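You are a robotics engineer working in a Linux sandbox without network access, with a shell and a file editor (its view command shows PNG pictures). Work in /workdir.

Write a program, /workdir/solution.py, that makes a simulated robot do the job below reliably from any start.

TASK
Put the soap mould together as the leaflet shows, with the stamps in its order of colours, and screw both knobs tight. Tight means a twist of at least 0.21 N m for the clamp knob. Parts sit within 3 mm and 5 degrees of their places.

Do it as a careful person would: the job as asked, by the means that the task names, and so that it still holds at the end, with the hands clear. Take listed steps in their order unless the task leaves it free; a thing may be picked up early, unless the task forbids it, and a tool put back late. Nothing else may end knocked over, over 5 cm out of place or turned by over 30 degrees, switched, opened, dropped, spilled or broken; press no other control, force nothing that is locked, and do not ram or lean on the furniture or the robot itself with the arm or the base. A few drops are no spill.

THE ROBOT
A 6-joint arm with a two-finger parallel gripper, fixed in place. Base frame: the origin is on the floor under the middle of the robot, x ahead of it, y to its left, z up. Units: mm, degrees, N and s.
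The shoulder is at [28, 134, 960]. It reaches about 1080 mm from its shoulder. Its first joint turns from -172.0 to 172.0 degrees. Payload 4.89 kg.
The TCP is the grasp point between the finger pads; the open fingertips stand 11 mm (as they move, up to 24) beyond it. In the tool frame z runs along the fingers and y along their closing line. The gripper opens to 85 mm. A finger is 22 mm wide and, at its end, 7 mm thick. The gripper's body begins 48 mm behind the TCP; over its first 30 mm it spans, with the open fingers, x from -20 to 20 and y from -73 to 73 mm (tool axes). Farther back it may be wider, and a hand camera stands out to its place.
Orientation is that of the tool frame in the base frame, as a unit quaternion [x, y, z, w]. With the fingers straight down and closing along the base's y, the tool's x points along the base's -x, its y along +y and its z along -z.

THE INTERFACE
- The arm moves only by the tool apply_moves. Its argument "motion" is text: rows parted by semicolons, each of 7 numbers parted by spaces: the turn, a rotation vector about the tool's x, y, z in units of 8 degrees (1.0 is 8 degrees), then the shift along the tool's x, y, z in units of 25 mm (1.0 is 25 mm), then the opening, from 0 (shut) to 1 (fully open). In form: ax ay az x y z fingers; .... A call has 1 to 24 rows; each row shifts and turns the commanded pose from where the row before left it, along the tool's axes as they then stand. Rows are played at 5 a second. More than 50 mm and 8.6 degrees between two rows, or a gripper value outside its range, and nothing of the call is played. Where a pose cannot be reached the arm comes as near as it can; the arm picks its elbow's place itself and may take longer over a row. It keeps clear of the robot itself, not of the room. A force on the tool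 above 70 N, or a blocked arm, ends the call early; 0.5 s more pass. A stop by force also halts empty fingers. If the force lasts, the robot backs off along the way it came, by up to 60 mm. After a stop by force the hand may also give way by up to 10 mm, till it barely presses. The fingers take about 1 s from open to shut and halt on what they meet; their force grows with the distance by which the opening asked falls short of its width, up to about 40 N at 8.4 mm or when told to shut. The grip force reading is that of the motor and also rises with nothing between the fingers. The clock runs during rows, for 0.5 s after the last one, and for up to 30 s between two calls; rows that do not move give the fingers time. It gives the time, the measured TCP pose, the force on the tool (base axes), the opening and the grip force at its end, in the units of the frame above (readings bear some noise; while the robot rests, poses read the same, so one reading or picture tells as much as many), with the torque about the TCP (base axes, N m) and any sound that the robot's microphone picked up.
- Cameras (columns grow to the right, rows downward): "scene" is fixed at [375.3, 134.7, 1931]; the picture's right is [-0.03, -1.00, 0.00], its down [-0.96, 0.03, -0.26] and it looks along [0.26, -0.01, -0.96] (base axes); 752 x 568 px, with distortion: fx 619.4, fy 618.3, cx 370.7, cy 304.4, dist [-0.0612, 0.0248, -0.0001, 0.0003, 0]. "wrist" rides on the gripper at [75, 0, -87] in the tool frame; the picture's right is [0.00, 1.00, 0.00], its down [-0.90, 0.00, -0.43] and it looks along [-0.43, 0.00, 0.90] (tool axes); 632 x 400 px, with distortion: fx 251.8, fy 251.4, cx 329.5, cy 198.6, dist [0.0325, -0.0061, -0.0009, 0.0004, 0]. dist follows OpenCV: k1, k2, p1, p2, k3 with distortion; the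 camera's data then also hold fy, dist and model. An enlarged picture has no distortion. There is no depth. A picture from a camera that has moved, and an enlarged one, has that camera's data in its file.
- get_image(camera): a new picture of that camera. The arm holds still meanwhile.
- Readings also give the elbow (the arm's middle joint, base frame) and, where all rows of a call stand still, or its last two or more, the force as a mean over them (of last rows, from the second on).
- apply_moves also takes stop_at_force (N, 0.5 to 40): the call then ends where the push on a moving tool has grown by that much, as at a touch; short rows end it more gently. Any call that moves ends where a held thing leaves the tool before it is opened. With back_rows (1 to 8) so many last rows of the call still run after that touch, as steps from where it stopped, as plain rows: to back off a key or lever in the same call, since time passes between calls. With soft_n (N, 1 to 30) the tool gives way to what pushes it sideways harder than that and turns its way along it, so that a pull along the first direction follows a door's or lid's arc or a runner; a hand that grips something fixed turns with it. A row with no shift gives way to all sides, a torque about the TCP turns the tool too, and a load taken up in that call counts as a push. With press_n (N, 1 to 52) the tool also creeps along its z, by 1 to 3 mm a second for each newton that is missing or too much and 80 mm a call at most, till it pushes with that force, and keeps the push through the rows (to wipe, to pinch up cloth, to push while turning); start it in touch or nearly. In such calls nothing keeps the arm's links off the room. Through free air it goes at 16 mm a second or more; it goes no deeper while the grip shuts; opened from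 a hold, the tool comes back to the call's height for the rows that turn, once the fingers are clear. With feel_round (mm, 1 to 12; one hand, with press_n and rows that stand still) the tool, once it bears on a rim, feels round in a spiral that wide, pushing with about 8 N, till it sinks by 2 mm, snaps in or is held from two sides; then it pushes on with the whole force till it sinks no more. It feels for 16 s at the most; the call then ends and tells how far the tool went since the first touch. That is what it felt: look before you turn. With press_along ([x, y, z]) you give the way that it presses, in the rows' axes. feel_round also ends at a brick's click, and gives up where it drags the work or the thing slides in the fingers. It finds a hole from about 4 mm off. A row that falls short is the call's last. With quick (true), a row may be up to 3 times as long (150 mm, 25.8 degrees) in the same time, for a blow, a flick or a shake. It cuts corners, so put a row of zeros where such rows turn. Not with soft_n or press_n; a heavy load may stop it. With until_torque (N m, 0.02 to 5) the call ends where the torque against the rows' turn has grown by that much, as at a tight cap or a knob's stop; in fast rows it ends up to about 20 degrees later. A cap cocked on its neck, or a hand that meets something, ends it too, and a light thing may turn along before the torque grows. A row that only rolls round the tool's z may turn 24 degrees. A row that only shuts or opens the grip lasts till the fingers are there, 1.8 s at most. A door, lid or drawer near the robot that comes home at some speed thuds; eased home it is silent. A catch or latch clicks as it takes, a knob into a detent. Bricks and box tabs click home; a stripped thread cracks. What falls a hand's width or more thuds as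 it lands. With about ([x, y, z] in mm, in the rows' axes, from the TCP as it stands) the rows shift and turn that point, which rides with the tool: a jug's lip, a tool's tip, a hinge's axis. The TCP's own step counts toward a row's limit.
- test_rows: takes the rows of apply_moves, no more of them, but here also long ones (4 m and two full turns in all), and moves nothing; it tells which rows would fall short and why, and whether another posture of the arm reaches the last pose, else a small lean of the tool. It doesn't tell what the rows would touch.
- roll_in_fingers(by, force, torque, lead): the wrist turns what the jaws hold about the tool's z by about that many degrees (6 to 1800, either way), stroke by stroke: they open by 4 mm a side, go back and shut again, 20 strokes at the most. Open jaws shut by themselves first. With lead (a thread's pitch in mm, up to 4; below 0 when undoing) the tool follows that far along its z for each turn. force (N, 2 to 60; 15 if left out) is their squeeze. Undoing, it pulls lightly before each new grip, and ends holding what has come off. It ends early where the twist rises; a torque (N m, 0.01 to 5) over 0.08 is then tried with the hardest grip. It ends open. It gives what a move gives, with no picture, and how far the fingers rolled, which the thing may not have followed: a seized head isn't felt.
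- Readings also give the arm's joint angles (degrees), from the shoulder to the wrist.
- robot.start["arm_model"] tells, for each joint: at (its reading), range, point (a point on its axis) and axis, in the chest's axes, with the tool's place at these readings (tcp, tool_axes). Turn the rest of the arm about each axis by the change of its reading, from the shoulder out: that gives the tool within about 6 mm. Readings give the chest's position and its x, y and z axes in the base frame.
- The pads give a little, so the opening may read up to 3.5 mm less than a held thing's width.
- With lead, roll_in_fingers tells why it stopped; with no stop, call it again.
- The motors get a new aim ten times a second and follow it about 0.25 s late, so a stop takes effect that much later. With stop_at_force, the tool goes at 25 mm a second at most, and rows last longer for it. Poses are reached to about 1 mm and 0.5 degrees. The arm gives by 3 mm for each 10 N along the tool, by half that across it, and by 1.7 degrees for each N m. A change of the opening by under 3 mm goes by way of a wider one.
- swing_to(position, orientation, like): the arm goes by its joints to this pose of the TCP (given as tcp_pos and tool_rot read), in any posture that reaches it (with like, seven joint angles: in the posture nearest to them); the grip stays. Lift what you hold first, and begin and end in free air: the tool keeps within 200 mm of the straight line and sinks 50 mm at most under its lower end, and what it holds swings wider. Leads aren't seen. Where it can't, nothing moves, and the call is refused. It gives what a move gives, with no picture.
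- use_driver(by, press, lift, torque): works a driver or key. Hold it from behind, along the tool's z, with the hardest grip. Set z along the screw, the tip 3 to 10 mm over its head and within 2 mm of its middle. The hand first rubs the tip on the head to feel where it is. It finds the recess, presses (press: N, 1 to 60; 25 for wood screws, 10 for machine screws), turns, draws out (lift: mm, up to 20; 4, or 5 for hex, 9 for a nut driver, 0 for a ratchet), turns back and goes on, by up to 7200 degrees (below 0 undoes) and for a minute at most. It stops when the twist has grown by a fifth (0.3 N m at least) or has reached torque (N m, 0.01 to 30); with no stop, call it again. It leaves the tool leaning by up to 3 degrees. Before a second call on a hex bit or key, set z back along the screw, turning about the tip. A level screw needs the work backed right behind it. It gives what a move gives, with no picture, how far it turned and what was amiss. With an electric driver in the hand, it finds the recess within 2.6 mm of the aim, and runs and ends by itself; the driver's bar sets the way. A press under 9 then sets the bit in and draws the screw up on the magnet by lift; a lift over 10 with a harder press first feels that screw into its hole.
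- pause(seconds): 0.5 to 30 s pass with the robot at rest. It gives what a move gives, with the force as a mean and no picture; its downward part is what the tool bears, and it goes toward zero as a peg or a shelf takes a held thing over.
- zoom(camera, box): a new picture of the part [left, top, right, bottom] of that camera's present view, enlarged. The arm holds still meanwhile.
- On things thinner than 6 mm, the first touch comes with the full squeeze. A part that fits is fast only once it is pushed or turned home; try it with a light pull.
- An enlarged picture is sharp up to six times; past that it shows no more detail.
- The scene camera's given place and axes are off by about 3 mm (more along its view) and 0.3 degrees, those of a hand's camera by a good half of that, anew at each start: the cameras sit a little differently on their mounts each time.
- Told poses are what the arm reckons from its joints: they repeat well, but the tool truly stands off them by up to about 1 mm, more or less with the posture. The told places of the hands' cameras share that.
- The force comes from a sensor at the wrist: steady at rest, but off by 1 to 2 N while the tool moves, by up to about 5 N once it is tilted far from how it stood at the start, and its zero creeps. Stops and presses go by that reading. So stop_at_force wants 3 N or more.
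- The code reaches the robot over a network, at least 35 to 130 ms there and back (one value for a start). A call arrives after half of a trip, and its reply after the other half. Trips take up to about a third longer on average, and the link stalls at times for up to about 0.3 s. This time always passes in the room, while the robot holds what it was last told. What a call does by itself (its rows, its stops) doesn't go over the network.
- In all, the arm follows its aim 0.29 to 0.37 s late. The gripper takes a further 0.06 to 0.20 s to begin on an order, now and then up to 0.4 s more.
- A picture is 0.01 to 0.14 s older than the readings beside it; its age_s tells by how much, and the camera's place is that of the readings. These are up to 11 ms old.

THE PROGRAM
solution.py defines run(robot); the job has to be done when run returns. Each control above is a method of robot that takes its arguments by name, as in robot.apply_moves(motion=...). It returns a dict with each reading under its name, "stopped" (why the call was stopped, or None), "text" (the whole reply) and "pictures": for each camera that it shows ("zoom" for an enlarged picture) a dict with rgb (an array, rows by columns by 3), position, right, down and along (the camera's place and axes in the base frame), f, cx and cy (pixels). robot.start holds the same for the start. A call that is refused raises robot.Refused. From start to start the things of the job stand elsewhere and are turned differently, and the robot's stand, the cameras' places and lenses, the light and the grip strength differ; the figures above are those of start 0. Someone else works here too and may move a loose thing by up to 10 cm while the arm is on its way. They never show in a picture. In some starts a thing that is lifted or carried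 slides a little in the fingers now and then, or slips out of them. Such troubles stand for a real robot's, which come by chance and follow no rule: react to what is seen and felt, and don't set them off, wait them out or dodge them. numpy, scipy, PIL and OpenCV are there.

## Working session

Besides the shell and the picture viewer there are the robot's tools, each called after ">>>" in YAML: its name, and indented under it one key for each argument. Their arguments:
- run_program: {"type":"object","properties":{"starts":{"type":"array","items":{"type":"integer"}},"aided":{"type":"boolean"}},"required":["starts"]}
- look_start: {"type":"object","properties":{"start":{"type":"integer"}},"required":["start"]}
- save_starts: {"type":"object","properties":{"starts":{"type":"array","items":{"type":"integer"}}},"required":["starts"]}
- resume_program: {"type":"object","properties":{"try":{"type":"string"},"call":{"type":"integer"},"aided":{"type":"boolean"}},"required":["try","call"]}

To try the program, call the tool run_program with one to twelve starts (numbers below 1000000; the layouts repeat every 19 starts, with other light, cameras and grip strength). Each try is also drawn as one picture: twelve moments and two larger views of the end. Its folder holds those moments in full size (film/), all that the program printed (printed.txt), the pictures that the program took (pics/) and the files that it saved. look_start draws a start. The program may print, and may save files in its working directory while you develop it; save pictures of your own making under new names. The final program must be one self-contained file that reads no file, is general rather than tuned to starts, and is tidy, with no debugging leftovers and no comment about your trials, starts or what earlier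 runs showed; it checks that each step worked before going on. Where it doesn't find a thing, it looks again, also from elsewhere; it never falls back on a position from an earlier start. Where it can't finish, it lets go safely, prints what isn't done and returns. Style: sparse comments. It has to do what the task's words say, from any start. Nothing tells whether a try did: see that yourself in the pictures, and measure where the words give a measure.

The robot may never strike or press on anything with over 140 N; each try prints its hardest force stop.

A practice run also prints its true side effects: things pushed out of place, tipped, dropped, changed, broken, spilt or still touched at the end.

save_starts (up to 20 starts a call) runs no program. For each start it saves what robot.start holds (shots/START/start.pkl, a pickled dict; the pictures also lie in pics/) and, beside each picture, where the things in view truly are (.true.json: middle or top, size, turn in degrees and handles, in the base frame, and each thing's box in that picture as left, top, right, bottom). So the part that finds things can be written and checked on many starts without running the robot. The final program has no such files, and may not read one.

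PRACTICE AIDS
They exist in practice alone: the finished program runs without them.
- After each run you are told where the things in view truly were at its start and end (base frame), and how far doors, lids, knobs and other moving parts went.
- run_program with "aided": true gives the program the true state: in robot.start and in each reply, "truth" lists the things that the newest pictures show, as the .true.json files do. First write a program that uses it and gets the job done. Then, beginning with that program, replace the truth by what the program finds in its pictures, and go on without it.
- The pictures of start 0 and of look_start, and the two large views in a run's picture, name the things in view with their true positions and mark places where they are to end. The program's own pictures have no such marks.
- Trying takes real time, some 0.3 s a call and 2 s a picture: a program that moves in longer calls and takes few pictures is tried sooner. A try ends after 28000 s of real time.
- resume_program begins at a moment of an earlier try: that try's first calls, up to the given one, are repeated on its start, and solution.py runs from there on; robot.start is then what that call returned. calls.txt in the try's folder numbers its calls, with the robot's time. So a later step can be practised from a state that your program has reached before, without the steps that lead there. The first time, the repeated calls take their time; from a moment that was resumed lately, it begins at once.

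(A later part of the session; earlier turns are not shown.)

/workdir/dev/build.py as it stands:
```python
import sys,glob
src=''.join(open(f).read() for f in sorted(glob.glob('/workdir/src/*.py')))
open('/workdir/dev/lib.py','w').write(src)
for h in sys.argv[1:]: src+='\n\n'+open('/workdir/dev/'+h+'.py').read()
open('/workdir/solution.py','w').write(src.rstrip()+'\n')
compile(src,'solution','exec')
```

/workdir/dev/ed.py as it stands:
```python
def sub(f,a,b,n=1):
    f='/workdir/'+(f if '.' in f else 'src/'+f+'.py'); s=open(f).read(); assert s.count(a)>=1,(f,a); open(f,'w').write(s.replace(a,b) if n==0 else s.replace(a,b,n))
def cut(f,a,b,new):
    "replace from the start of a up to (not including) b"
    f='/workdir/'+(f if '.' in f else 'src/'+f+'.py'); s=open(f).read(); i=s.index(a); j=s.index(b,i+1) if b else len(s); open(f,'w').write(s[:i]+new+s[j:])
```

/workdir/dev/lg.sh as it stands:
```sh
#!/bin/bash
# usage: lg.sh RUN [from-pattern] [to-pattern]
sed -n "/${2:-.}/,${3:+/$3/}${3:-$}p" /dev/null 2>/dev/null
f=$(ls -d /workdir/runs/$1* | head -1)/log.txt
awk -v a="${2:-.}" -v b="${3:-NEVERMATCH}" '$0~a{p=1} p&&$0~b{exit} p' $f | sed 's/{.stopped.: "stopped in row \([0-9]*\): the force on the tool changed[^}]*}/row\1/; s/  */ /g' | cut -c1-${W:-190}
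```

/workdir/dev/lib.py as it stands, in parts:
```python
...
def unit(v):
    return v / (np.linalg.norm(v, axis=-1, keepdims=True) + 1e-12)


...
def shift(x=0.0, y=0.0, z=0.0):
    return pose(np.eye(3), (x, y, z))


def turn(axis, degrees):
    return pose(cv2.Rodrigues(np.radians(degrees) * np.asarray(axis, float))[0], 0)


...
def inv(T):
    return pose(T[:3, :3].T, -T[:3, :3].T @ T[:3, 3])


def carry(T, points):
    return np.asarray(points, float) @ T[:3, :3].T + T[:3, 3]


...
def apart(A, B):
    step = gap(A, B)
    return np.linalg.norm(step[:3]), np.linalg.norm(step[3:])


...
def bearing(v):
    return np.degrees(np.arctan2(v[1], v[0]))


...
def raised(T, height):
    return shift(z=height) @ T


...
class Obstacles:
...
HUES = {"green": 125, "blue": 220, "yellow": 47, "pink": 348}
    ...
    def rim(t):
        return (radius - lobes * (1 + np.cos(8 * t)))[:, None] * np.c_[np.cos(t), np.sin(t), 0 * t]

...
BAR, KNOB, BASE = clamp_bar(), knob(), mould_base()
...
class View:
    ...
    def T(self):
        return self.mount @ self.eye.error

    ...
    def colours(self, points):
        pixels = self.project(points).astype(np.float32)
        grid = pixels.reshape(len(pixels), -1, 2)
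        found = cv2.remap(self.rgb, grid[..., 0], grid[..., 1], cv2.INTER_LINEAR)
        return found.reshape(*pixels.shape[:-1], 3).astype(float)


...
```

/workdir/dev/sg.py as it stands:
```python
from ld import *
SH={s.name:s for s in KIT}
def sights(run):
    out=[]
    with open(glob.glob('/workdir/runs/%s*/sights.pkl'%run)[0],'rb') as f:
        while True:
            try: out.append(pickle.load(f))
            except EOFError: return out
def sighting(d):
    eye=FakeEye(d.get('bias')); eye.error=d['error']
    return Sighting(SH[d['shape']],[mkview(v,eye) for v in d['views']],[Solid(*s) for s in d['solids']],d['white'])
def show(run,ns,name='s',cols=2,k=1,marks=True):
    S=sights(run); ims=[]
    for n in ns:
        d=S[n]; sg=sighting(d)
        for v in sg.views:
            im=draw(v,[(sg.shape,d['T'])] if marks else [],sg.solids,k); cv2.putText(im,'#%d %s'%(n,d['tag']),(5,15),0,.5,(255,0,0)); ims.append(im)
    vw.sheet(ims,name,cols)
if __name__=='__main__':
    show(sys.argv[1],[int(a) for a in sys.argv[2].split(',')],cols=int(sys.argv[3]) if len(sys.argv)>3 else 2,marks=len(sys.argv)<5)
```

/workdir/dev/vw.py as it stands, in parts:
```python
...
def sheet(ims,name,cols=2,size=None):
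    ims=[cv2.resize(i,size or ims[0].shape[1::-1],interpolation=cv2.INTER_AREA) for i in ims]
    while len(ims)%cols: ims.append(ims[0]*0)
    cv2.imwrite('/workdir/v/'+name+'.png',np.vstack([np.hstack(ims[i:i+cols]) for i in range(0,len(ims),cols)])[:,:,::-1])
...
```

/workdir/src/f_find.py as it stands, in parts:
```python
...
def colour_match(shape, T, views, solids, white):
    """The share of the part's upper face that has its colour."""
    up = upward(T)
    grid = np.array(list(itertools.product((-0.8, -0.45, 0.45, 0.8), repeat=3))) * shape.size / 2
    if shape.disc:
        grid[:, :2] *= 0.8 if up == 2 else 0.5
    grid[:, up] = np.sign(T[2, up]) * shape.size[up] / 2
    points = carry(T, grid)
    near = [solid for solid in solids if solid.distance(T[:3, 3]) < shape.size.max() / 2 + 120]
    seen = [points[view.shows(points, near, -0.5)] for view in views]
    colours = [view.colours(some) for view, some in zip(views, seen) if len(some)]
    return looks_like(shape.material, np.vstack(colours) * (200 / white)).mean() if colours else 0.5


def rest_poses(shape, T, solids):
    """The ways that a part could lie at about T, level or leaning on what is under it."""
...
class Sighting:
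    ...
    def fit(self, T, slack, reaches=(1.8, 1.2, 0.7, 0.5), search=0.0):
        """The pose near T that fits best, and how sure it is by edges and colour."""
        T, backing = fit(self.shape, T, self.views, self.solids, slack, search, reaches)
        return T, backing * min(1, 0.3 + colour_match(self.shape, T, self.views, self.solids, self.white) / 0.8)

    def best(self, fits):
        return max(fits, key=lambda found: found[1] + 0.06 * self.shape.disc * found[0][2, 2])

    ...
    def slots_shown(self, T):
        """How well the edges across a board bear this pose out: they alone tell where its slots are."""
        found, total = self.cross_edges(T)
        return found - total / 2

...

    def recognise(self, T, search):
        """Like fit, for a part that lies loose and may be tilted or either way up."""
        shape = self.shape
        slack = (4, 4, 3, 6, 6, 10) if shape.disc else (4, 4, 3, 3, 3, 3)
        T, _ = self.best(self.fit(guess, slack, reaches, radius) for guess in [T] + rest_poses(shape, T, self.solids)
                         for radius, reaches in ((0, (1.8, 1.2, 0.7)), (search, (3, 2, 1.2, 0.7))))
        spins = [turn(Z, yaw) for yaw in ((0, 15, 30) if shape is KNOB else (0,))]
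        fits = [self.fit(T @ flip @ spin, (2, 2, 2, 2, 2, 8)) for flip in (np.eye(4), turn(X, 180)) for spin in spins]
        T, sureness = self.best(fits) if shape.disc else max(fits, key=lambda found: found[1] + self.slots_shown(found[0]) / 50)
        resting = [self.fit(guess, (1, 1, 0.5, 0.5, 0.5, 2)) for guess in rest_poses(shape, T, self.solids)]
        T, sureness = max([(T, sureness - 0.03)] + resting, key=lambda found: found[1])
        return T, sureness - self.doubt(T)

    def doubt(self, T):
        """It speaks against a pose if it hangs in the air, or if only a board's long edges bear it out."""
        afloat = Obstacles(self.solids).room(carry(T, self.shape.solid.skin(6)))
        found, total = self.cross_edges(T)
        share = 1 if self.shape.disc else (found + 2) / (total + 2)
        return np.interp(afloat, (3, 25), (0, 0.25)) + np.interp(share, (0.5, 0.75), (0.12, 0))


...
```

View /workdir/v/s1.png

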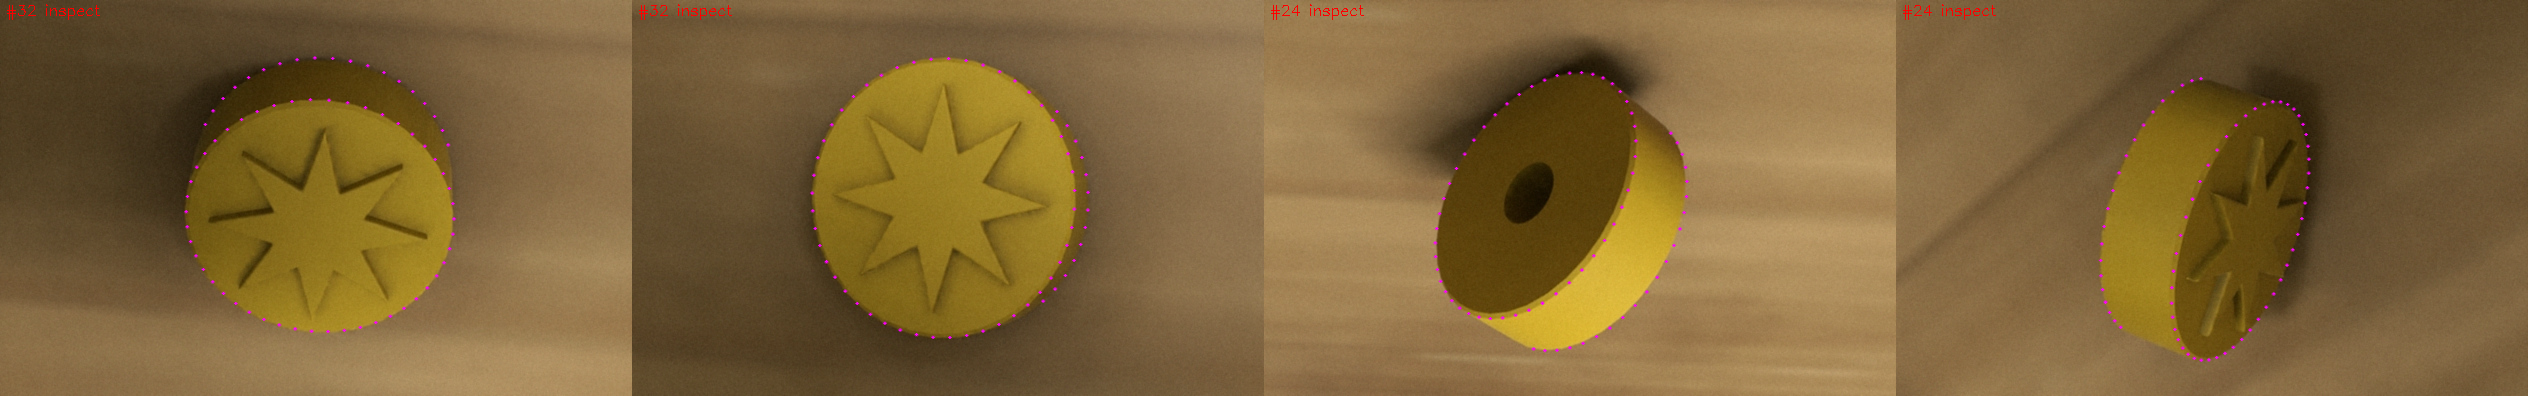

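```bash
cd /workdir
cat dev/ld.py; cat > dev/t25.py <<'E'
from sg import *
rows=[]; ims={}
for run in sorted(glob.glob('/workdir/runs/03[45]_*')):
    S=sights(run.split('/')[-1])
    for n,d in enumerate(S):
        if d['tag']=='inspect' and 'stamp' in d['shape']:
            sg=sighting(d); T=d['T']
            for v in sg.views:
                eye=carry(inv(T),v.T[:3,3]); s=np.sign(eye[2]); c=abs(unit(eye)[2])
                if c<0.2: continue
                g=np.arange(-18,18.1,0.25); P=np.stack(np.broadcast_arrays(g[:,None],g,5.25*s),-1)
                im=v.colours(carry(T,P)); L=np.log(im.max(2)+10); r=np.hypot(P[...,0],P[...,1])
                dark=np.median(L[(r>6.5)&(r<14)])-np.median(L[r<2.5])
                rel=np.percentile(np.abs(ndimage.gaussian_filter(L,1.2)-ndimage.gaussian_filter(L,6))[(r>7.5)&(r<13)],90)
                rows.append((run[-8:],n,d['shape'],round(c,2),round(dark,2),round(rel,3),round(abs(T[2,2]),2)))
                if abs(T[2,2])<0.5 or len([k for k in ims if k[2]==d['shape']])<4:
                    im=im.astype(np.uint8); cv2.putText(im,'%.2f %.3f'%(dark,rel),(2,12),0,.4,(255,255,255)); ims[rows[-1]]=im
for s in HUES:
    a=np.array([r[3:] for r in rows if r[2].startswith(s) and r[6]>0.5]); print(s,len(a),'dark',np.percentile(a[:,1],[0,5,50,95,100]).round(2).tolist(),'rel',np.percentile(a[:,2],[0,5,50,95,100]).round(3).tolist())
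vw.sheet(list(ims.values()),'s',12)
E
./py dev/t25.py
```

```text
import sys,pickle,cv2,numpy as np,json,glob,time
sys.path.insert(0,'/workdir/dev')
from lib import *
import vw
np.set_printoptions(precision=2,suppress=True,linewidth=170)
class FakeEye:
    def __init__(s,bias=None): s.error=np.eye(4); s.bias=np.eye(4) if bias is None else bias
def mkview(d,eye):
    v=View.__new__(View); v.eye=eye; v.opening=d['opening']; v.rgb=cv2.imdecode(d['rgb'],1); v.told=d['told']; v.f=d['f']; v.centre=d['centre']; v.levels={}
    return v
def load(path):
    o=pickle.load(open(path,'rb')); eye=FakeEye()
    return o,eye,[(t,[mkview(d,eye) for d in ds]) for t,ds in o['sets']]
def draw(view,items,solids=(),k=2):
    im=cv2.resize(view.rgb,None,fx=k,fy=k,interpolation=cv2.INTER_CUBIC)
    for shape,T in items:
        for tr in traces_of(shape,T,[view],solids):
            for u in view.project(carry(T,tr.edges[:,:3])):
                cv2.circle(im,tuple(np.round((u*k+(k-1)/2)*16).astype(int)),16,(255,0,255),-1,cv2.LINE_AA,4)
    return im
def p6(T): return np.r_[T[:3,3],Rotation.from_matrix(T[:3,:3]).as_euler('xyz',degrees=True)]
def surv(s):
    o,eye,sets=load(glob.glob('/workdir/runs/01[78]_start%d/survey.pkl'%s)[0]); o['M'],eye.error=pickle.load(open('/workdir/dev/cal.pkl','rb'))[s]
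    o['F']=shift(*o['M'][:3,3])@turn(Z,bearing(o['M'][:3,0]))
    return o,{k:[v for t,v in sets if t==k] for k in ('cal','leaflet','survey')}
green 54 dark [-0.07, -0.07, -0.05, -0.03, 0.04] rel [0.011, 0.088, 0.116, 0.158, 0.2]
blue 56 dark [-0.07, -0.05, -0.03, -0.01, 0.02] rel [0.008, 0.129, 0.182, 0.254, 0.291]
yellow 98 dark [-0.06, -0.05, -0.03, 0.46, 0.87] rel [0.004, 0.005, 0.09, 0.134, 0.24]
pink 86 dark [-0.34, -0.04, -0.02, 0.11, 0.36] rel [0.013, 0.062, 0.1, 0.207, 0.219]
```

View /workdir/v/s.png

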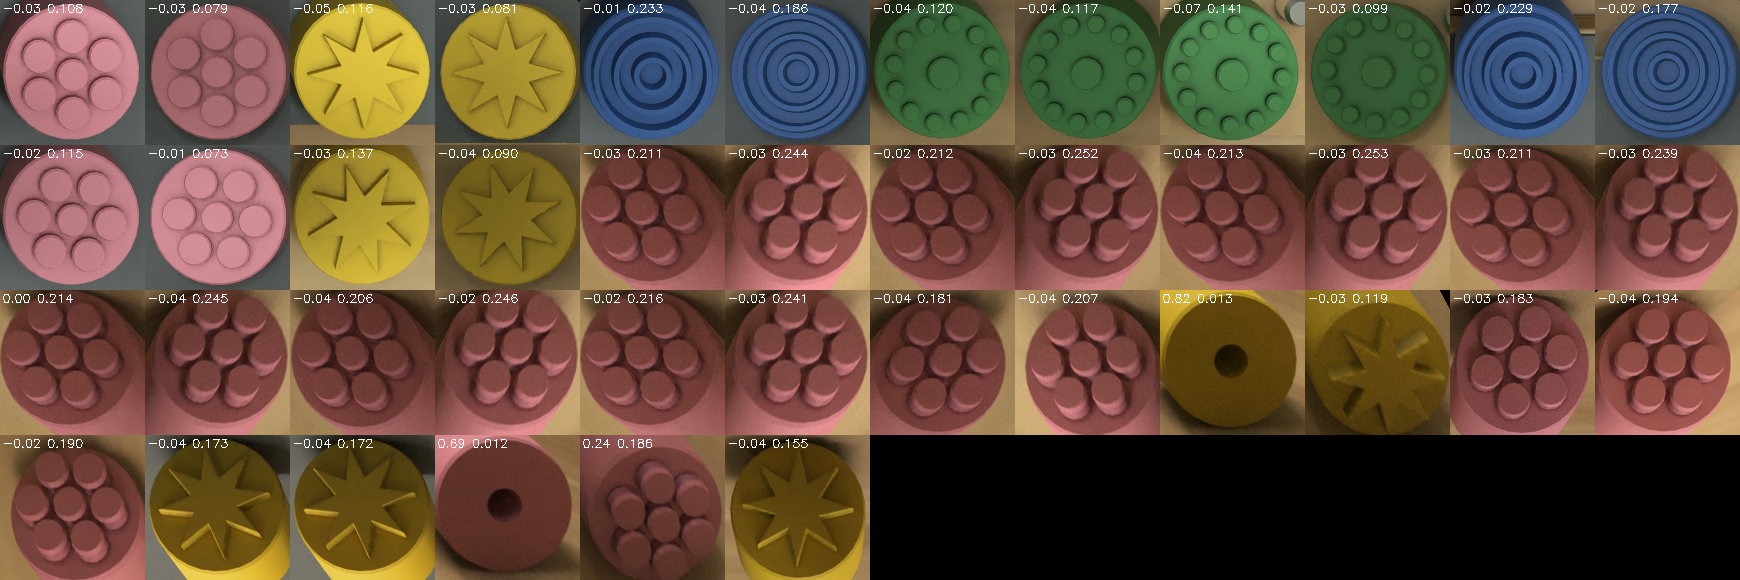

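```bash
cd /workdir; cat dev/ed.py; cat > /tmp/e1.py <<'E'
from ed import *
sub('f_find','''    if shape.disc:
        grid[:, :2] *= 0.8 if up == 2 else 0.5
    grid[:, up] = np.sign(T[2, up]) * shape.size[up] / 2
''','''    if shape.disc and up != 2:
        T, up = T @ turn(Z, bearing(T[2, :2])), 0
    if shape.disc:
        grid *= 0.8 if up == 2 else 0.4
    grid[:, up] = np.sign(T[2, up]) * shape.size[up] / 2
''')
cut('f_find','    def recognise(self, T, search):','    def doubt(self, T):','''    def wrong_way_up(self, T):
        """A stamp's top bears a pattern; its underside is plain, with a dark hole."""
        span, votes = np.arange(-14, 14.1, 0.25), 0
        radius = np.hypot(span[:, None], span)
        band = (radius > 7.5) & (radius < 13)
        for view in self.views:
            facing = unit(carry(inv(T), view.T[:3, 3]))[2]
            face = carry(T, np.stack(np.broadcast_arrays(span[:, None], span, 5.25 * np.sign(facing)), -1))
            light = np.log(view.colours(face).max(2) + 10)
            relief = np.abs(ndimage.gaussian_filter(light, 1.2) - ndimage.gaussian_filter(light, 6))
            plain = np.percentile(relief[band], 90) < 0.04 and np.median(light[band]) - np.median(light[radius < 2.5]) > 0.1
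            votes += facing * abs(facing) * (-1 if plain else 1)
        return votes < 0

    def locate(self, guesses, search):
        slack = (4, 4, 3, 6, 6, 10) if self.shape.disc else (4, 4, 3, 3, 3, 3)
        return self.best(self.fit(guess, slack, reaches, radius) for guess in guesses
                         for radius, reaches in ((0, (1.8, 1.2, 0.7)), (search, (3, 2, 1.2, 0.7))))

    def other_stances(self, T):
        """A disc at about T, lying flat and standing on its rim."""
        ground = Obstacles(self.solids).ground(T[None, :3, 3] + 10 * Z)[0]
        foot = shift(*T[:2, 3], ground)
        return [raised(foot, self.shape.size[2] / 2)] + [
            raised(foot, self.shape.size[0] / 2) @ turn(Z, yaw) @ turn(Y, 90) for yaw in range(0, 180, 20)]

    def recognise(self, T, search):
        """Like fit, for a part that lies loose and may be tilted or either way up."""
        shape = self.shape
        found = self.locate([T] + rest_poses(shape, T, self.solids), search)
        if shape.disc and found[1] < 0.8:
            found = self.best([found, self.locate(self.other_stances(T), 10)])
        spins = [turn(Z, yaw) for yaw in ((0, 15, 30) if shape is KNOB else (0,))]
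        fits = [self.fit(found[0] @ flip @ spin, (2, 2, 2, 2, 2, 8)) for flip in (np.eye(4), turn(X, 180)) for spin in spins]
        if shape is KNOB:
            T, sureness = self.best(fits)
        elif shape.disc:
            T, sureness = fits[self.wrong_way_up(found[0])]
        else:
            T, sureness = max(fits, key=lambda found: found[1] + self.slots_shown(found[0]) / 50)
        resting = [self.fit(guess, (1, 1, 0.5, 0.5, 0.5, 2)) for guess in rest_poses(shape, T, self.solids)]
        T, sureness = max([(T, sureness - 0.03)] + resting, key=lambda found: found[1])
        return T, sureness - self.doubt(T)

''')
E
./py /tmp/e1.py; python dev/build.py log flip r; sed -n '/def recognise/,/def doubt/p' src/f_find.py | tail -5
cat > dev/t26.py <<'E'
from sg import *
import sys
for run in sys.argv[1:]:
    S=sights(run)
    for n,d in enumerate(S):
        sh=SH[d['shape']]
        if d['tag'] in('inspect','take_stock') and sh.disc:
            sg=sighting(d); t=time.time(); T,s=sg.recognise(d['T0'],4)
            if abs(T[2,2])<0.5 or T[2,2]<0 or apart(T,d['T'])[0]>1.5 or s<.8 and d['tag']=='inspect':
                print(run,n,d['tag'][:5],sh.name,'old',d['T'][:3,3].round(0),d['T'][:3,2].round(2),'new',T[:3,3].round(0),T[:3,2].round(2),'%.2f'%s,'%.1fs'%(time.time()-t))
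E
./py dev/t26.py 035_start223 035_start222 035_start225 | cut -c1-170
```

```text
def sub(f,a,b,n=1):
    f='/workdir/'+(f if '.' in f else 'src/'+f+'.py'); s=open(f).read(); assert s.count(a)>=1,(f,a); open(f,'w').write(s.replace(a,b) if n==0 else s.replace(a,b,n))
def cut(f,a,b,new):
    "replace from the start of a up to (not including) b"
    f='/workdir/'+(f if '.' in f else 'src/'+f+'.py'); s=open(f).read(); i=s.index(a); j=s.index(b,i+1) if b else len(s); open(f,'w').write(s[:i]+new+s[j:])
        resting = [self.fit(guess, (1, 1, 0.5, 0.5, 0.5, 2)) for guess in rest_poses(shape, T, self.solids)]
        T, sureness = max([(T, sureness - 0.03)] + resting, key=lambda found: found[1])
        return T, sureness - self.doubt(T)

    def doubt(self, T):Traceback (most recent call last):
  File "/workdir/dev/t26.py", line 8, in <module>
    sg=sighting(d); t=time.time(); T,s=sg.recognise(d['T0'],4)
                                       ~~~~~~~~~~~~^^^^^^^^^^^
  File "/workdir/dev/lib.py", line 1189, in recognise
    T, sureness = fits[self.wrong_way_up(found[0])]
                  ~~~~^^^^^^^^^^^^^^^^^^^^^^^^^^^^^
TypeError: list indices must be integers or slices, not numpy.bool
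```

```bash
cd /workdir; ./py - <<'E'
from ed import *
sub('f_find','return votes < 0','return bool(votes < 0)')
E
python dev/build.py log flip r; ./py dev/t26.py 035_start223 035_start222 035_start225 | cut -c4-150
```

```text
_start223 4 inspe pink stamp old [ 614. -354.  756.] [-0.7   0.71 -0.01] new [ 614. -354.  756.] [-0.7   0.72 -0.01] 0.89 0.2s
_start223 6 take_ pink stamp old [ 617. -357.  751.] [-0.07 -0.07  0.99] new [ 614. -355.  755.] [-0.71  0.71 -0.  ] 0.94 1.2s
_start223 8 take_ pink stamp old [ 615. -358.  764.] [-0.01  0.13  0.99] new [ 614. -355.  755.] [-0.71  0.71 -0.  ] 0.94 1.1s
_start223 9 inspe pink stamp old [ 621. -362.  744.] [ 0. -0.  1.] new [ 614. -354.  756.] [-0.72  0.7  -0.01] 0.90 0.7s
_start223 10 take_ pink stamp old [672. -93. 810.] [-0.08 -0.06  1.  ] new [672. -92. 809.] [-0.07 -0.06  1.  ] 0.13 1.0s
_start223 11 take_ pink stamp old [ 617. -356.  765.] [-0.08  0.01  1.  ] new [ 614. -355.  755.] [-0.71  0.71 -0.  ] 0.96 1.1s
_start223 12 take_ pink stamp old [ 612. -354.  779.] [-0.03  0.03  1.  ] new [ 614. -355.  755.] [-0.71  0.71 -0.  ] 0.96 1.1s
_start223 13 take_ pink stamp old [678. -89. 780.] [-0.07  0.08  0.99] new [686. -83. 764.] [-0.95 -0.32 -0.  ] 0.51 0.9s
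_start223 14 take_ pink stamp old [ 618. -356.  765.] [ 0.03 -0.02  1.  ] new [ 617. -352.  756.] [-0.77  0.63 -0.03] 0.78 0.5s
_start223 15 take_ pink stamp old [ 610. -343.  780.] [0.02 0.01 1.  ] new [ 613. -355.  755.] [-0.71  0.7   0.  ] 0.88 0.7s
_start223 16 take_ pink stamp old [687. -50. 781.] [-0.03 -0.07  1.  ] new [691. -61. 761.] [0.03 0.01 1.  ] 0.61 1.6s
_start223 17 take_ pink stamp old [ 621. -339.  810.] [ 0.03 -0.06  1.  ] new [ 616. -352.  755.] [-0.77  0.64  0.  ] 0.76 0.7s
_start223 18 take_ pink stamp old [ 615. -363.  744.] [-0.04 -0.04  1.  ] new [ 614. -354.  755.] [-0.71  0.7   0.  ] 0.86 0.8s
_start223 19 take_ pink stamp old [690. -67. 780.] [-0.   -0.06  1.  ] new [690. -66. 763.] [-0.03 -0.05  1.  ] 0.72 0.9s
_start223 20 take_ pink stamp old [ 618. -355.  765.] [-0.   -0.01  1.  ] new [ 615. -353.  755.] [-0.75  0.66 -0.  ] 0.81 0.6s
_start223 21 take_ pink stamp old [ 621. -348.  780.] [0.   0.02 1.  ] new [ 615. -353.  755.] [-0.73  0.68 -0.  ] 0.83 0.7s
_start223 22 inspe pink stamp old [ 616. -364.  744.] [-0.  0.  1.] new [ 614. -354.  757.] [-0.71  0.7  -0.01] 0.88 0.8s
_start223 24 take_ pink stamp old [ 619. -360.  744.] [ 0. -0.  1.] new [ 614. -355.  755.] [-0.71  0.7  -0.  ] 0.94 1.1s
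_start223 25 take_ pink stamp old [ 618. -358.  764.] [ 0.   -0.01  1.  ] new [ 614. -355.  755.] [-0.71  0.7  -0.  ] 0.94 0.9s
_start223 26 take_ pink stamp old [ 612. -353.  779.] [-0.09 -0.    1.  ] new [ 614. -355.  755.] [-0.71  0.7  -0.  ] 0.94 1.0s
_start223 27 inspe pink stamp old [ 622. -363.  746.] [0.03 0.03 1.  ] new [ 614. -354.  756.] [-0.71  0.7  -0.01] 0.89 0.7s
_start223 29 take_ pink stamp old [ 618. -358.  763.] [-0.05 -0.02  1.  ] new [ 614. -354.  756.] [-0.71  0.7  -0.  ] 0.95 1.0s
_start223 30 take_ pink stamp old [ 605. -348.  780.] [0.04 0.02 1.  ] new [ 614. -354.  756.] [-0.71  0.7  -0.  ] 0.95 1.1s
_start223 31 take_ pink stamp old [ 597. -347.  810.] [-0.   -0.02  1.  ] new [ 606. -347.  756.] [-0.7   0.71  0.  ] 0.60 1.2s
_start223 32 take_ pink stamp old [ 615. -353.  765.] [0.04 0.02 1.  ] new [ 614. -355.  755.] [-0.71  0.7  -0.  ] 0.88 0.7s
_start223 33 take_ pink stamp old [ 618. -347.  780.] [-0.03  0.03  1.  ] new [ 614. -354.  755.] [-0.72  0.7  -0.  ] 0.88 0.7s
_start223 35 take_ pink stamp old [685. -48. 780.] [ 0.02 -0.05  1.  ] new [690. -58. 763.] [0.51 0.86 0.04] 0.48 1.2s
_start223 36 take_ pink stamp old [690. -69. 778.] [ 0.02 -0.15  0.99] new [690. -66. 762.] [-0.03 -0.14  0.99] 0.66 0.9s
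_start223 37 take_ pink stamp old [688. -49. 781.] [ 0.07 -0.04  1.  ] new [690. -60. 762.] [-0.05 -0.02  1.  ] 0.63 0.8s
_start223 38 take_ pink stamp old [ 609. -355.  744.] [0. 0. 1.] new [ 617. -351.  755.] [-0.75  0.66 -0.  ] 0.81 0.7s
_start223 39 take_ pink stamp old [690. -79. 809.] [ 0.04 -0.    1.  ] new [690. -67. 751.] [-0.    0.03  1.  ] 0.67 0.9s
_start223 40 take_ pink stamp old [ 618. -364.  744.] [-0. -0.  1.] new [ 614. -354.  755.] [-0.71  0.7   0.  ] 0.89 0.7s
_start223 41 take_ pink stamp old [ 611. -350.  765.] [-0.    0.02  1.  ] new [ 614. -354.  755.] [-0.71  0.7  -0.  ] 0.89 0.6s
_start223 42 take_ pink stamp old [ 618. -351.  780.] [0.01 0.   1.  ] new [ 614. -354.  755.] [-0.71  0.7  -0.  ] 0.89 0.7s
_start223 43 take_ pink stamp old [687. -49. 781.] [-0.06 -0.06  1.  ] new [689. -61. 762.] [-0.05 -0.02  1.  ] 0.65 1.6s
_start223 44 inspe pink stamp old [ 622. -363.  742.] [-0.02  0.05  1.  ] new [ 614. -354.  755.] [-0.72  0.69 -0.02] 0.85 0.8s
_start223 49 inspe yellow stamp old [ 615. -142.  765.] [ 1.   -0.03 -0.  ] new [ 614. -142.  765.] [-1.    0.03  0.  ] 0.90 0.2s
_start223 51 inspe yellow stamp old [ 615. -142.  765.] [ 1.   -0.03 -0.01] new [ 615. -142.  764.] [-1.   -0.   -0.04] 0.84 0.2s
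_start223 55 inspe yellow stamp old [ 614. -142.  755.] [-0.  0.  1.] new [ 613. -142.  754.] [ 0. -0. -1.] 0.94 0.2s
_start223 59 inspe yellow stamp old [ 614. -145.  756.] [0. 0. 1.] new [ 614. -145.  754.] [ 0. -0. -1.] 0.94 0.3s
_start223 65 take_ pink stamp old [703. -70. 810.] [ 0.03 -0.01  1.  ] new [705. -68. 810.] [ 0.08 -0.07  0.99] 0.35 0.5s
_start223 66 take_ pink stamp old [696. -68. 779.] [-0.01  0.13  0.99] new [693. -67. 766.] [-0.05  0.08  1.  ] 0.74 0.6s
_start222 4 inspe pink stamp old [ 855. -286.  756.] [-1.    0.04  0.01] new [ 855. -286.  756.] [-1.    0.04  0.01] 0.87 0.2s
_start222 5 take_ pink stamp old [ 863. -288.  745.] [0. 0. 1.] new [ 854. -286.  756.] [-1.    0.04  0.03] 0.92 1.2s
_start222 6 take_ pink stamp old [ 855. -287.  764.] [-0.03  0.02  1.  ] new [ 854. -286.  756.] [-1.    0.04  0.03] 0.92 1.2s
_start222 7 take_ pink stamp old [ 845. -285.  782.] [-0.   -0.12  0.99] new [ 854. -286.  756.] [-1.    0.04  0.03] 0.92 1.2s
_start222 8 take_ pink stamp old [ 838. -288.  810.] [0.1  0.02 0.99] new [ 846. -296.  756.] [-0.15  0.99  0.  ] 0.55 1.3s
_start222 9 inspe pink stamp old [ 862. -288.  746.] [-0.11  0.01  0.99] new [ 855. -286.  757.] [-1.    0.05  0.03] 0.89 0.7s
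_start222 13 inspe pink stamp old [ 852. -287.  745.] [-0.  0.  1.] new [ 846. -288.  757.] [-0.89 -0.46  0.  ] 0.89 0.7s
_start222 14 take_ pink stamp old [ 846. -287.  766.] [-0.05 -0.03  1.  ] new [ 846. -288.  756.] [-0.89 -0.46 -0.  ] 0.94 1.3s
_start222 15 take_ pink stamp old [ 842. -284.  780.] [-0.12 -0.1   0.99] new [ 846. -288.  756.] [-0.89 -0.46 -0.  ] 0.94 1.3s
_start222 16 take_ pink stamp old [ 834. -281.  811.] [-0.02 -0.05  1.  ] new [ 842. -280.  756.] [-0.88 -0.47 -0.  ] 0.75 1.4s
_start222 17 take_ pink stamp old [ 458. -249.  811.] [-0.03 -0.01  1.  ] new [ 454. -250.  811.] [0.12 0.08 0.99] 0.45 0.8s
_start222 19 take_ pink stamp old [ 839. -287.  765.] [-0.01  0.04  1.  ] new [ 846. -288.  756.] [-0.87 -0.49 -0.  ] 0.92 1.3s
_start222 20 take_ pink stamp old [ 834. -286.  780.] [ 0.04 -0.02  1.  ] new [ 846. -288.  756.] [-0.89 -0.46  0.  ] 0.93 1.2s
_start222 21 inspe pink stamp old [ 445. -254.  766.] [-0.  0.  1.] new [ 446. -256.  766.] [-0.  0.  1.] 0.74 0.7s
_start222 23 inspe pink stamp old [ 446. -256.  764.] [-0.02  0.12  0.99] new [ 446. -256.  764.] [-0.02  0.12  0.99] 0.76 0.8s
_start222 25 inspe pink stamp old [ 439. -261.  766.] [-0.  0.  1.] new [ 439. -261.  766.] [-0.  0.  1.] 0.76 0.2s
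_start222 27 inspe pink stamp old [ 439. -261.  766.] [-0.  0.  1.] new [ 439. -261.  766.] [-0.  0.  1.] 0.75 0.7s
_start222 29 inspe pink stamp old [ 440. -260.  764.] [-0.    0.13  0.99] new [ 440. -260.  764.] [-0.    0.13  0.99] 0.75 0.8s
_start222 30 inspe pink stamp old [ 437. -316.  763.] [0.01 0.12 0.99] new [ 440. -319.  745.] [ 0. -0.  1.] 0.18 0.7s
_start222 36 take_ yellow stamp old [ 928. -290.  762.] [-0.05 -0.01  1.  ] new [ 937. -290.  746.] [-0.  0.  1.] 0.94 1.0s
_start222 38 take_ yellow stamp old [ 912. -274.  809.] [ 0.   -0.08  1.  ] new [ 916. -283.  756.] [-0.51  0.86 -0.  ] 0.59 0.8s
_start222 39 take_ pink stamp old [ 883. -299.  746.] [0. 0. 1.] new [ 881. -295.  756.] [-0.5  -0.87 -0.  ] 0.92 1.1s
_start222 40 take_ pink stamp old [ 875. -298.  766.] [-0.02  0.    1.  ] new [ 881. -295.  756.] [-0.5  -0.87 -0.  ] 0.92 1.0s
_start222 41 take_ pink stamp old [ 876. -284.  781.] [-0.05 -0.05  1.  ] new [ 881. -295.  756.] [-0.5  -0.87 -0.  ] 0.92 0.9s
_start222 42 take_ pink stamp old [ 864. -282.  813.] [-0.01  0.02  1.  ] new [ 866. -287.  756.] [0.31 0.95 0.  ] 0.64 0.9s
_start222 43 take_ pink stamp old [ 440. -280.  760.] [ 0.01 -0.48  0.88] new [ 440. -281.  758.] [ 0.02 -0.48  0.88] 0.81 0.4s
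_start222 47 inspe yellow stamp old [ 936. -290.  747.] [ 0. -0.  1.] new [ 936. -290.  746.] [-0.  0. -1.] 0.94 0.2s
_start222 51 inspe yellow stamp old [ 857. -285.  745.] [-0. -0.  1.] new [ 856. -285.  745.] [-0.  0.  1.] 0.17 0.8s
_start222 53 take_ yellow stamp old [ 817. -254.  761.] [-0.02  0.13  0.99] new [ 821. -252.  745.] [-0. -0.  1.] 0.94 1.0s
_start222 54 take_ yellow stamp old [ 813. -256.  779.] [-0.03  0.07  1.  ] new [ 821. -252.  745.] [-0. -0.  1.] 0.94 0.9s
_start222 55 take_ yellow stamp old [ 804. -257.  810.] [-0.05 -0.    1.  ] new [ 821. -252.  745.] [-0. -0.  1.] 0.94 0.9s
_start225 4 inspe pink stamp old [ 732. -274.  757.] [-0.69 -0.72  0.  ] new [ 733. -273.  757.] [ 0.69  0.72 -0.  ] 0.91 0.2s
_start225 9 take_ pink stamp old [ 732. -273.  759.] [-0.19  0.16  0.97] new [ 734. -275.  746.] [-0.  0.  1.] 0.97 1.1s
_start225 10 take_ pink stamp old [ 727. -267.  779.] [ 0.15 -0.03  0.99] new [ 734. -275.  746.] [-0.  0.  1.] 0.97 1.1s
_start225 11 take_ pink stamp old [781. -17. 778.] [-0.   -0.04  1.  ] new [779. -16. 772.] [-0.9  -0.42 -0.07] 0.66 1.0s
_start225 21 inspe yellow stamp old [ 615. -310.  757.] [-1.   -0.03 -0.04] new [ 615. -310.  757.] [-1.   -0.02 -0.04] 0.89 0.2s
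_start225 22 take_ yellow stamp old [ 622. -312.  746.] [0. 0. 1.] new [ 615. -310.  756.] [-1.   -0.02 -0.  ] 0.93 1.1s
_start225 23 take_ yellow stamp old [ 614. -308.  767.] [-0.03 -0.01  1.  ] new [ 615. -310.  756.] [-1.   -0.02 -0.  ] 0.93 1.0s
_start225 24 take_ yellow stamp old [ 606. -306.  782.] [ 0.   -0.04  1.  ] new [ 615. -310.  756.] [-1.   -0.02 -0.  ] 0.93 1.0s
_start225 25 take_ yellow stamp old [ 602. -298.  810.] [-0.01 -0.03  1.  ] new [ 605. -310.  757.] [-0.82  0.58 -0.  ] 0.49 1.1s
_start225 26 inspe yellow stamp old [ 624. -310.  747.] [0.15 0.07 0.99] new [ 615. -310.  757.] [-1.   -0.01 -0.01] 0.85 0.7s
_start225 27 take_ yellow stamp old [ 615. -308.  767.] [-0.01  0.04  1.  ] new [ 615. -310.  756.] [-1.   -0.03 -0.  ] 0.90 1.0s
_start225 28 take_ yellow stamp old [ 607. -304.  782.] [-0.05  0.04  1.  ] new [ 615. -310.  756.] [-1.   -0.01 -0.  ] 0.94 1.0s
_start225 29 take_ yellow stamp old [ 601. -297.  812.] [-0.02 -0.05  1.  ] new [ 604. -309.  757.] [-1.   -0.01  0.  ] 0.34 1.1s
_start225 31 take_ yellow stamp old [ 623. -304.  767.] [-0.01 -0.01  1.  ] new [ 616. -310.  757.] [ 1.  0. -0.] 0.94 0.9s
_start225 33 take_ yellow stamp old [424.  10. 810.] [0.1  0.01 1.  ] new [420.  17. 758.] [-0.5   0.87 -0.04] 0.43 0.7s
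_start225 35 take_ yellow stamp old [ 622. -315.  746.] [ 0. -0.  1.] new [ 614. -310.  757.] [-1.   -0.01 -0.  ] 0.92 0.9s
_start225 36 take_ yellow stamp old [ 610. -306.  767.] [0.05 0.01 1.  ] new [ 614. -310.  757.] [-1.   -0.01 -0.  ] 0.92 0.9s
_start225 37 take_ yellow stamp old [ 612. -296.  782.] [0.07 0.03 1.  ] new [ 614. -310.  757.] [-1.   -0.01 -0.  ] 0.92 0.9s
_start225 38 inspe yellow stamp old [ 625. -310.  747.] [0.15 0.1  0.98] new [ 615. -310.  757.] [-1.   -0.01 -0.01] 0.87 0.7s
_start225 39 take_ yellow stamp old [ 624. -312.  746.] [-0.  0.  1.] new [ 615. -310.  757.] [-1.   -0.01 -0.  ] 0.95 1.1s
_start225 40 take_ yellow stamp old [ 615. -308.  768.] [0.03 0.08 1.  ] new [ 615. -310.  757.] [-1.   -0.02 -0.  ] 0.95 1.0s
_start225 41 take_ yellow stamp old [ 606. -304.  782.] [0.03 0.07 1.  ] new [ 615. -309.  757.] [-1.   -0.02 -0.  ] 0.95 1.1s
_start225 42 take_ yellow stamp old [ 600. -298.  812.] [-0.03 -0.01  1.  ] new [ 601. -307.  756.] [-0.98  0.01  0.2 ] 0.48 1.0s
_start225 43 inspe yellow stamp old [ 624. -310.  747.] [0.16 0.09 0.98] new [ 615. -310.  757.] [-1.   -0.01 -0.01] 0.84 0.7s
_start225 44 take_ yellow stamp old [ 615. -308.  767.] [-0.02  0.05  1.  ] new [ 615. -310.  757.] [-1.   -0.01 -0.  ] 0.93 1.0s
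_start225 45 take_ yellow stamp old [ 607. -304.  781.] [0.01 0.03 1.  ] new [ 615. -310.  757.] [-1.   -0.01 -0.  ] 0.93 1.0s
_start225 46 take_ yellow stamp old [ 600. -297.  812.] [-0.01  0.01  1.  ] new [ 603. -309.  755.] [-1.   -0.    0.08] 0.46 1.1s
_start225 48 take_ yellow stamp old [ 604. -305.  768.] [-0.    0.02  1.  ] new [ 614. -309.  756.] [-1.   -0.01 -0.  ] 0.91 0.8s
_start225 49 take_ yellow stamp old [ 613. -297.  783.] [ 0.04 -0.01  1.  ] new [ 614. -309.  756.] [-1.   -0.01 -0.  ] 0.91 0.9s
_start225 51 take_ yellow stamp old [411.  31. 759.] [0.04 0.03 1.  ] new [408.  24. 758.] [ 0. -0.  1.] 0.63 1.0s
_start225 52 take_ yellow stamp old [ 609. -316.  746.] [-0. -0.  1.] new [ 616. -310.  757.] [ 1.  0. -0.] 0.93 1.0s
_start225 53 take_ yellow stamp old [ 620. -306.  766.] [-0.02 -0.03  1.  ] new [ 616. -310.  757.] [ 1.  0. -0.] 0.93 0.9s
_start225 55 inspe yellow stamp old [408.  23. 758.] [-0. -0.  1.] new [407.  23. 758.] [-0. -0.  1.] 0.65 0.8s
_start225 57 take_ yellow stamp old [396.  23. 781.] [-0.06  0.12  0.99] new [408.  23. 746.] [-0.01 -0.01  1.  ] 0.93 1.3s
_start225 59 take_ yellow stamp old [383.  25. 811.] [ 0.06 -0.03  1.  ] new [392.  21. 720.] [-1.   -0.   -0.05] -0.03 0.9s
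_start225 61 take_ yellow stamp old [ 622. -313.  746.] [-0.  0.  1.] new [ 614. -310.  757.] [-1.    0.01  0.  ] 0.86 0.9s
_start225 62 take_ yellow stamp old [ 611. -305.  766.] [ 0.   -0.03  1.  ] new [ 614. -310.  757.] [-1.    0.01  0.  ] 0.86 0.9s
_start225 63 take_ yellow stamp old [ 610. -294.  782.] [-0.03  0.05  1.  ] new [ 614. -310.  757.] [-1.    0.01  0.  ] 0.86 0.9s
_start225 64 inspe yellow stamp old [ 625. -310.  746.] [0. 0. 1.] new [ 615. -309.  757.] [-1.   -0.01 -0.01] 0.81 0.7s
_start225 72 take_ yellow stamp old [415.  14. 782.] [0.12 0.04 0.99] new [410.  20. 758.] [0.1  0.08 0.99] 0.67 0.5s
_start225 73 take_ yellow stamp old [ 625. -314.  751.] [-0.01  0.02  1.  ] new [ 615. -310.  757.] [-1. -0. -0.] 0.95 1.0s
```

```bash
cd /workdir; ./py dev/sg.py 035_start222 21,23,25 4; cp v/s.png v/s1.png;  ./py dev/sg.py 035_start225 55 4; cp v/s.png v/s2.png; W=130 dev/lg.sh 035_start222 | sed -n 10,62p
```

```text
 87 115.8 FLIP pink stamp inf
 87 115.8 PLACE 16 pink stamp
 102 122.1 stock#5 pink stamp [ 197.7 -462.4 -21. -0. 0. -0. ] 0.70
 102 122.1 stock#6 pink stamp [ 189.6 -461.6 -2.2 -1.3 -1.5 0. ] 0.42
 102 122.1 stock#7 pink stamp [ 179.5 -459.6 16. 6.8 -0.1 0. ] 0.24
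 102 122.1 stock#8 pink stamp [ 173.3 -462.8 43.8 -1. 6. -0. ] 0.10
 106 130.0 inspect#9 pink stamp [ 197.4 -462.6 -19.9 -0.8 -6.4 -0. ] [-0.3 -0.2 1. ] 0.68
 106 130.0 plan final c0.2 play 14 tool [ 195.2 -462.3 -0.2 177.4 6. 149.8] -> [ 37. 90. 25.8 -180. -0. 180. ]
 108 132.5 pick#10 [ 0. -0.3 -0. -0. 0. 0. ] 0.73
 116 143.2 hold#11 [-0. 0.8 -0.1 0. -0.2 -0. ] 0.78 w 35.2 
 116 143.2 RECOVERED pink stamp up 0.99
 118 146.0 hold#12 [-0. 0.1 -0. 0. -0.4 -0. ] 0.83 w 35.2 
 120 148.0 apply_moves row7 F [0.4, 0.3, 0.6] w 35.2 31.9 z 765.7
 126 158.1 inspect#13 pink stamp [ 187. -461.9 -21. -0. -0. -0.2] [-3. -1.4 -0.9] 0.65
 126 158.1 TROUBLE a pink stamp is not where it was
 142 165.6 stock#14 pink stamp [ 181.2 -461.5 -0.2 1.9 -2.9 -0. ] 0.30
 142 165.6 stock#15 pink stamp [ 177.1 -458.8 13.6 5.8 -7.1 -0.3] 0.26
 142 165.6 stock#16 pink stamp [ 169.4 -456.1 45.3 2.6 -1. -0. ] 0.09
 172 183.5 stock#17 pink stamp [-207.1 -423.8 45.1 0.8 -1.7 -0. ] 0.38
 172 183.5 stock#18 pink stamp [-215.5 -428.7 14.7 -5.1 8.8 -0.4] 0.56
 172 183.5 stock#19 pink stamp [ 173.5 -461.5 -0.7 -2.3 -0.8 0. ] 0.28
 172 183.5 stock#20 pink stamp [ 168.6 -461. 13.9 0.9 2.1 0. ] 0.12
 176 193.4 inspect#21 pink stamp [-219.6 -429.2 0.3 -0. -0. 0.3] [ -1.9 0.7 -14.9] 0.71
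 176 193.4 plan final c0.0 play 14 tool [-219.6 -429.2 20.1 -180. 0. 135.3] -> [ 37. 90. 25.8 -180. -0. 180. ]
 178 195.5 pick#22 [-0.1 -1.3 0. -0. -0. 0. ] 0.74
 186 207.3 TROUBLE the fingers did not close on the pink stamp
 193 215.5 inspect#23 pink stamp [-218.8 -430.4 -1.8 -6.9 -1.4 0.4] [ 0.9 0.1 -2.1] 0.74
 193 215.5 plan final c1.4 play 14 tool [-219.3 -427.8 19.8 -177.7 6.7 120.4] -> [ 37. 90. 27.7 -180. -0. 180. ]
 195 218.1 pick#24 [-0.3 -1.3 0. 0. 0. 0. ] 0.70
 200 225.5 TROUBLE the fingers did not close on the pink stamp
 211 235.9 mould [665.1 174.9 766.2] -0.0
 215 242.2 inspect#25 pink stamp [-226.1 -435.8 0.3 -0. -0. 0.4] [-7. -4.3 1.6] 0.74
 215 242.2 plan final c0.0 play 14 tool [-226.2 -435.8 20.1 -180. 0. 135.4] -> [ 37. 90. 25.8 -180. -0. 180. ]
 217 244.3 pick#26 [ 0.2 0.2 -0. 0. 0. -0. ] 0.81
 225 256.1 TROUBLE the fingers did not close on the pink stamp
 232 264.2 inspect#27 pink stamp [-226. -435.9 0.2 -0. -0.1 0.4] [-0. -0.3 -0. ] 0.74
 232 264.2 plan final c0.0 play 14 tool [-226. -435.9 20.1 180. 0.1 120.4] -> [ 37. 90. 25.8 -180. -0. 180. ]
 234 266.7 pick#28 [ 0.1 0.2 -0. -0. 0. -0. ] 0.75
 240 275.6 TROUBLE the fingers did not close on the pink stamp
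 247 284.6 inspect#29 pink stamp [-225.3 -435.4 -2.2 -7.7 -0.1 0.5] [ 0.6 0.4 -2.4] 0.74
 247 284.6 plan final c1.7 play 14 tool [-225.3 -432.4 19.4 176.1 6.6 60.3] -> [ 37. 90. 27.7 -180. -0. 180. ]
 256 302.2 inspect#30 pink stamp [-227.7 -491.1 -3.6 -6.8 0.7 0.4] [-2.4 4.5 -0.8] -0.01
 256 302.2 TROUBLE a pink stamp is not where it was
 256 302.2 TROUBLE the pink stamp could not be fitted
 256 302.2 FAILED pink stamp the pink stamp could not be fitted
 261 308.3 inspect#31 yellow stamp [-191.1 -252.9 -11.2 -0.1 0. 0. ] [-0. 0.1 0.3] 0.94
 261 308.3 FLIP yellow stamp 6.796012630930628
 263 314.4 pick#32 [ 0. -0.1 -0.1 0. 0. 0. ] 0.89
 269 323.1 shut yellow stamp [-0.2 -0.3 0.3 -0.1 0. 0. ] F [-1.8 1.5 2.2] M [-0.28, -0.43, 0.04]
 271 325.0 hold#33 [ 0.2 0. 0.3 -0. -0.2 -0. ] 0.84 w 33.6 
 273 330.8 hold#34 [ 0. -0.3 0.2 -0. -0.7 -0. ] 0.78 w 33.6 
 274 330.8 apply_moves {} F [5.1, 1.0, 30.0] w 33.6 32.1 z 789.9
 275 332.6 apply_moves {'stopped': 'stopped in row 4: the force on the tool passed its limit at 70 N (the readings are from after 
```

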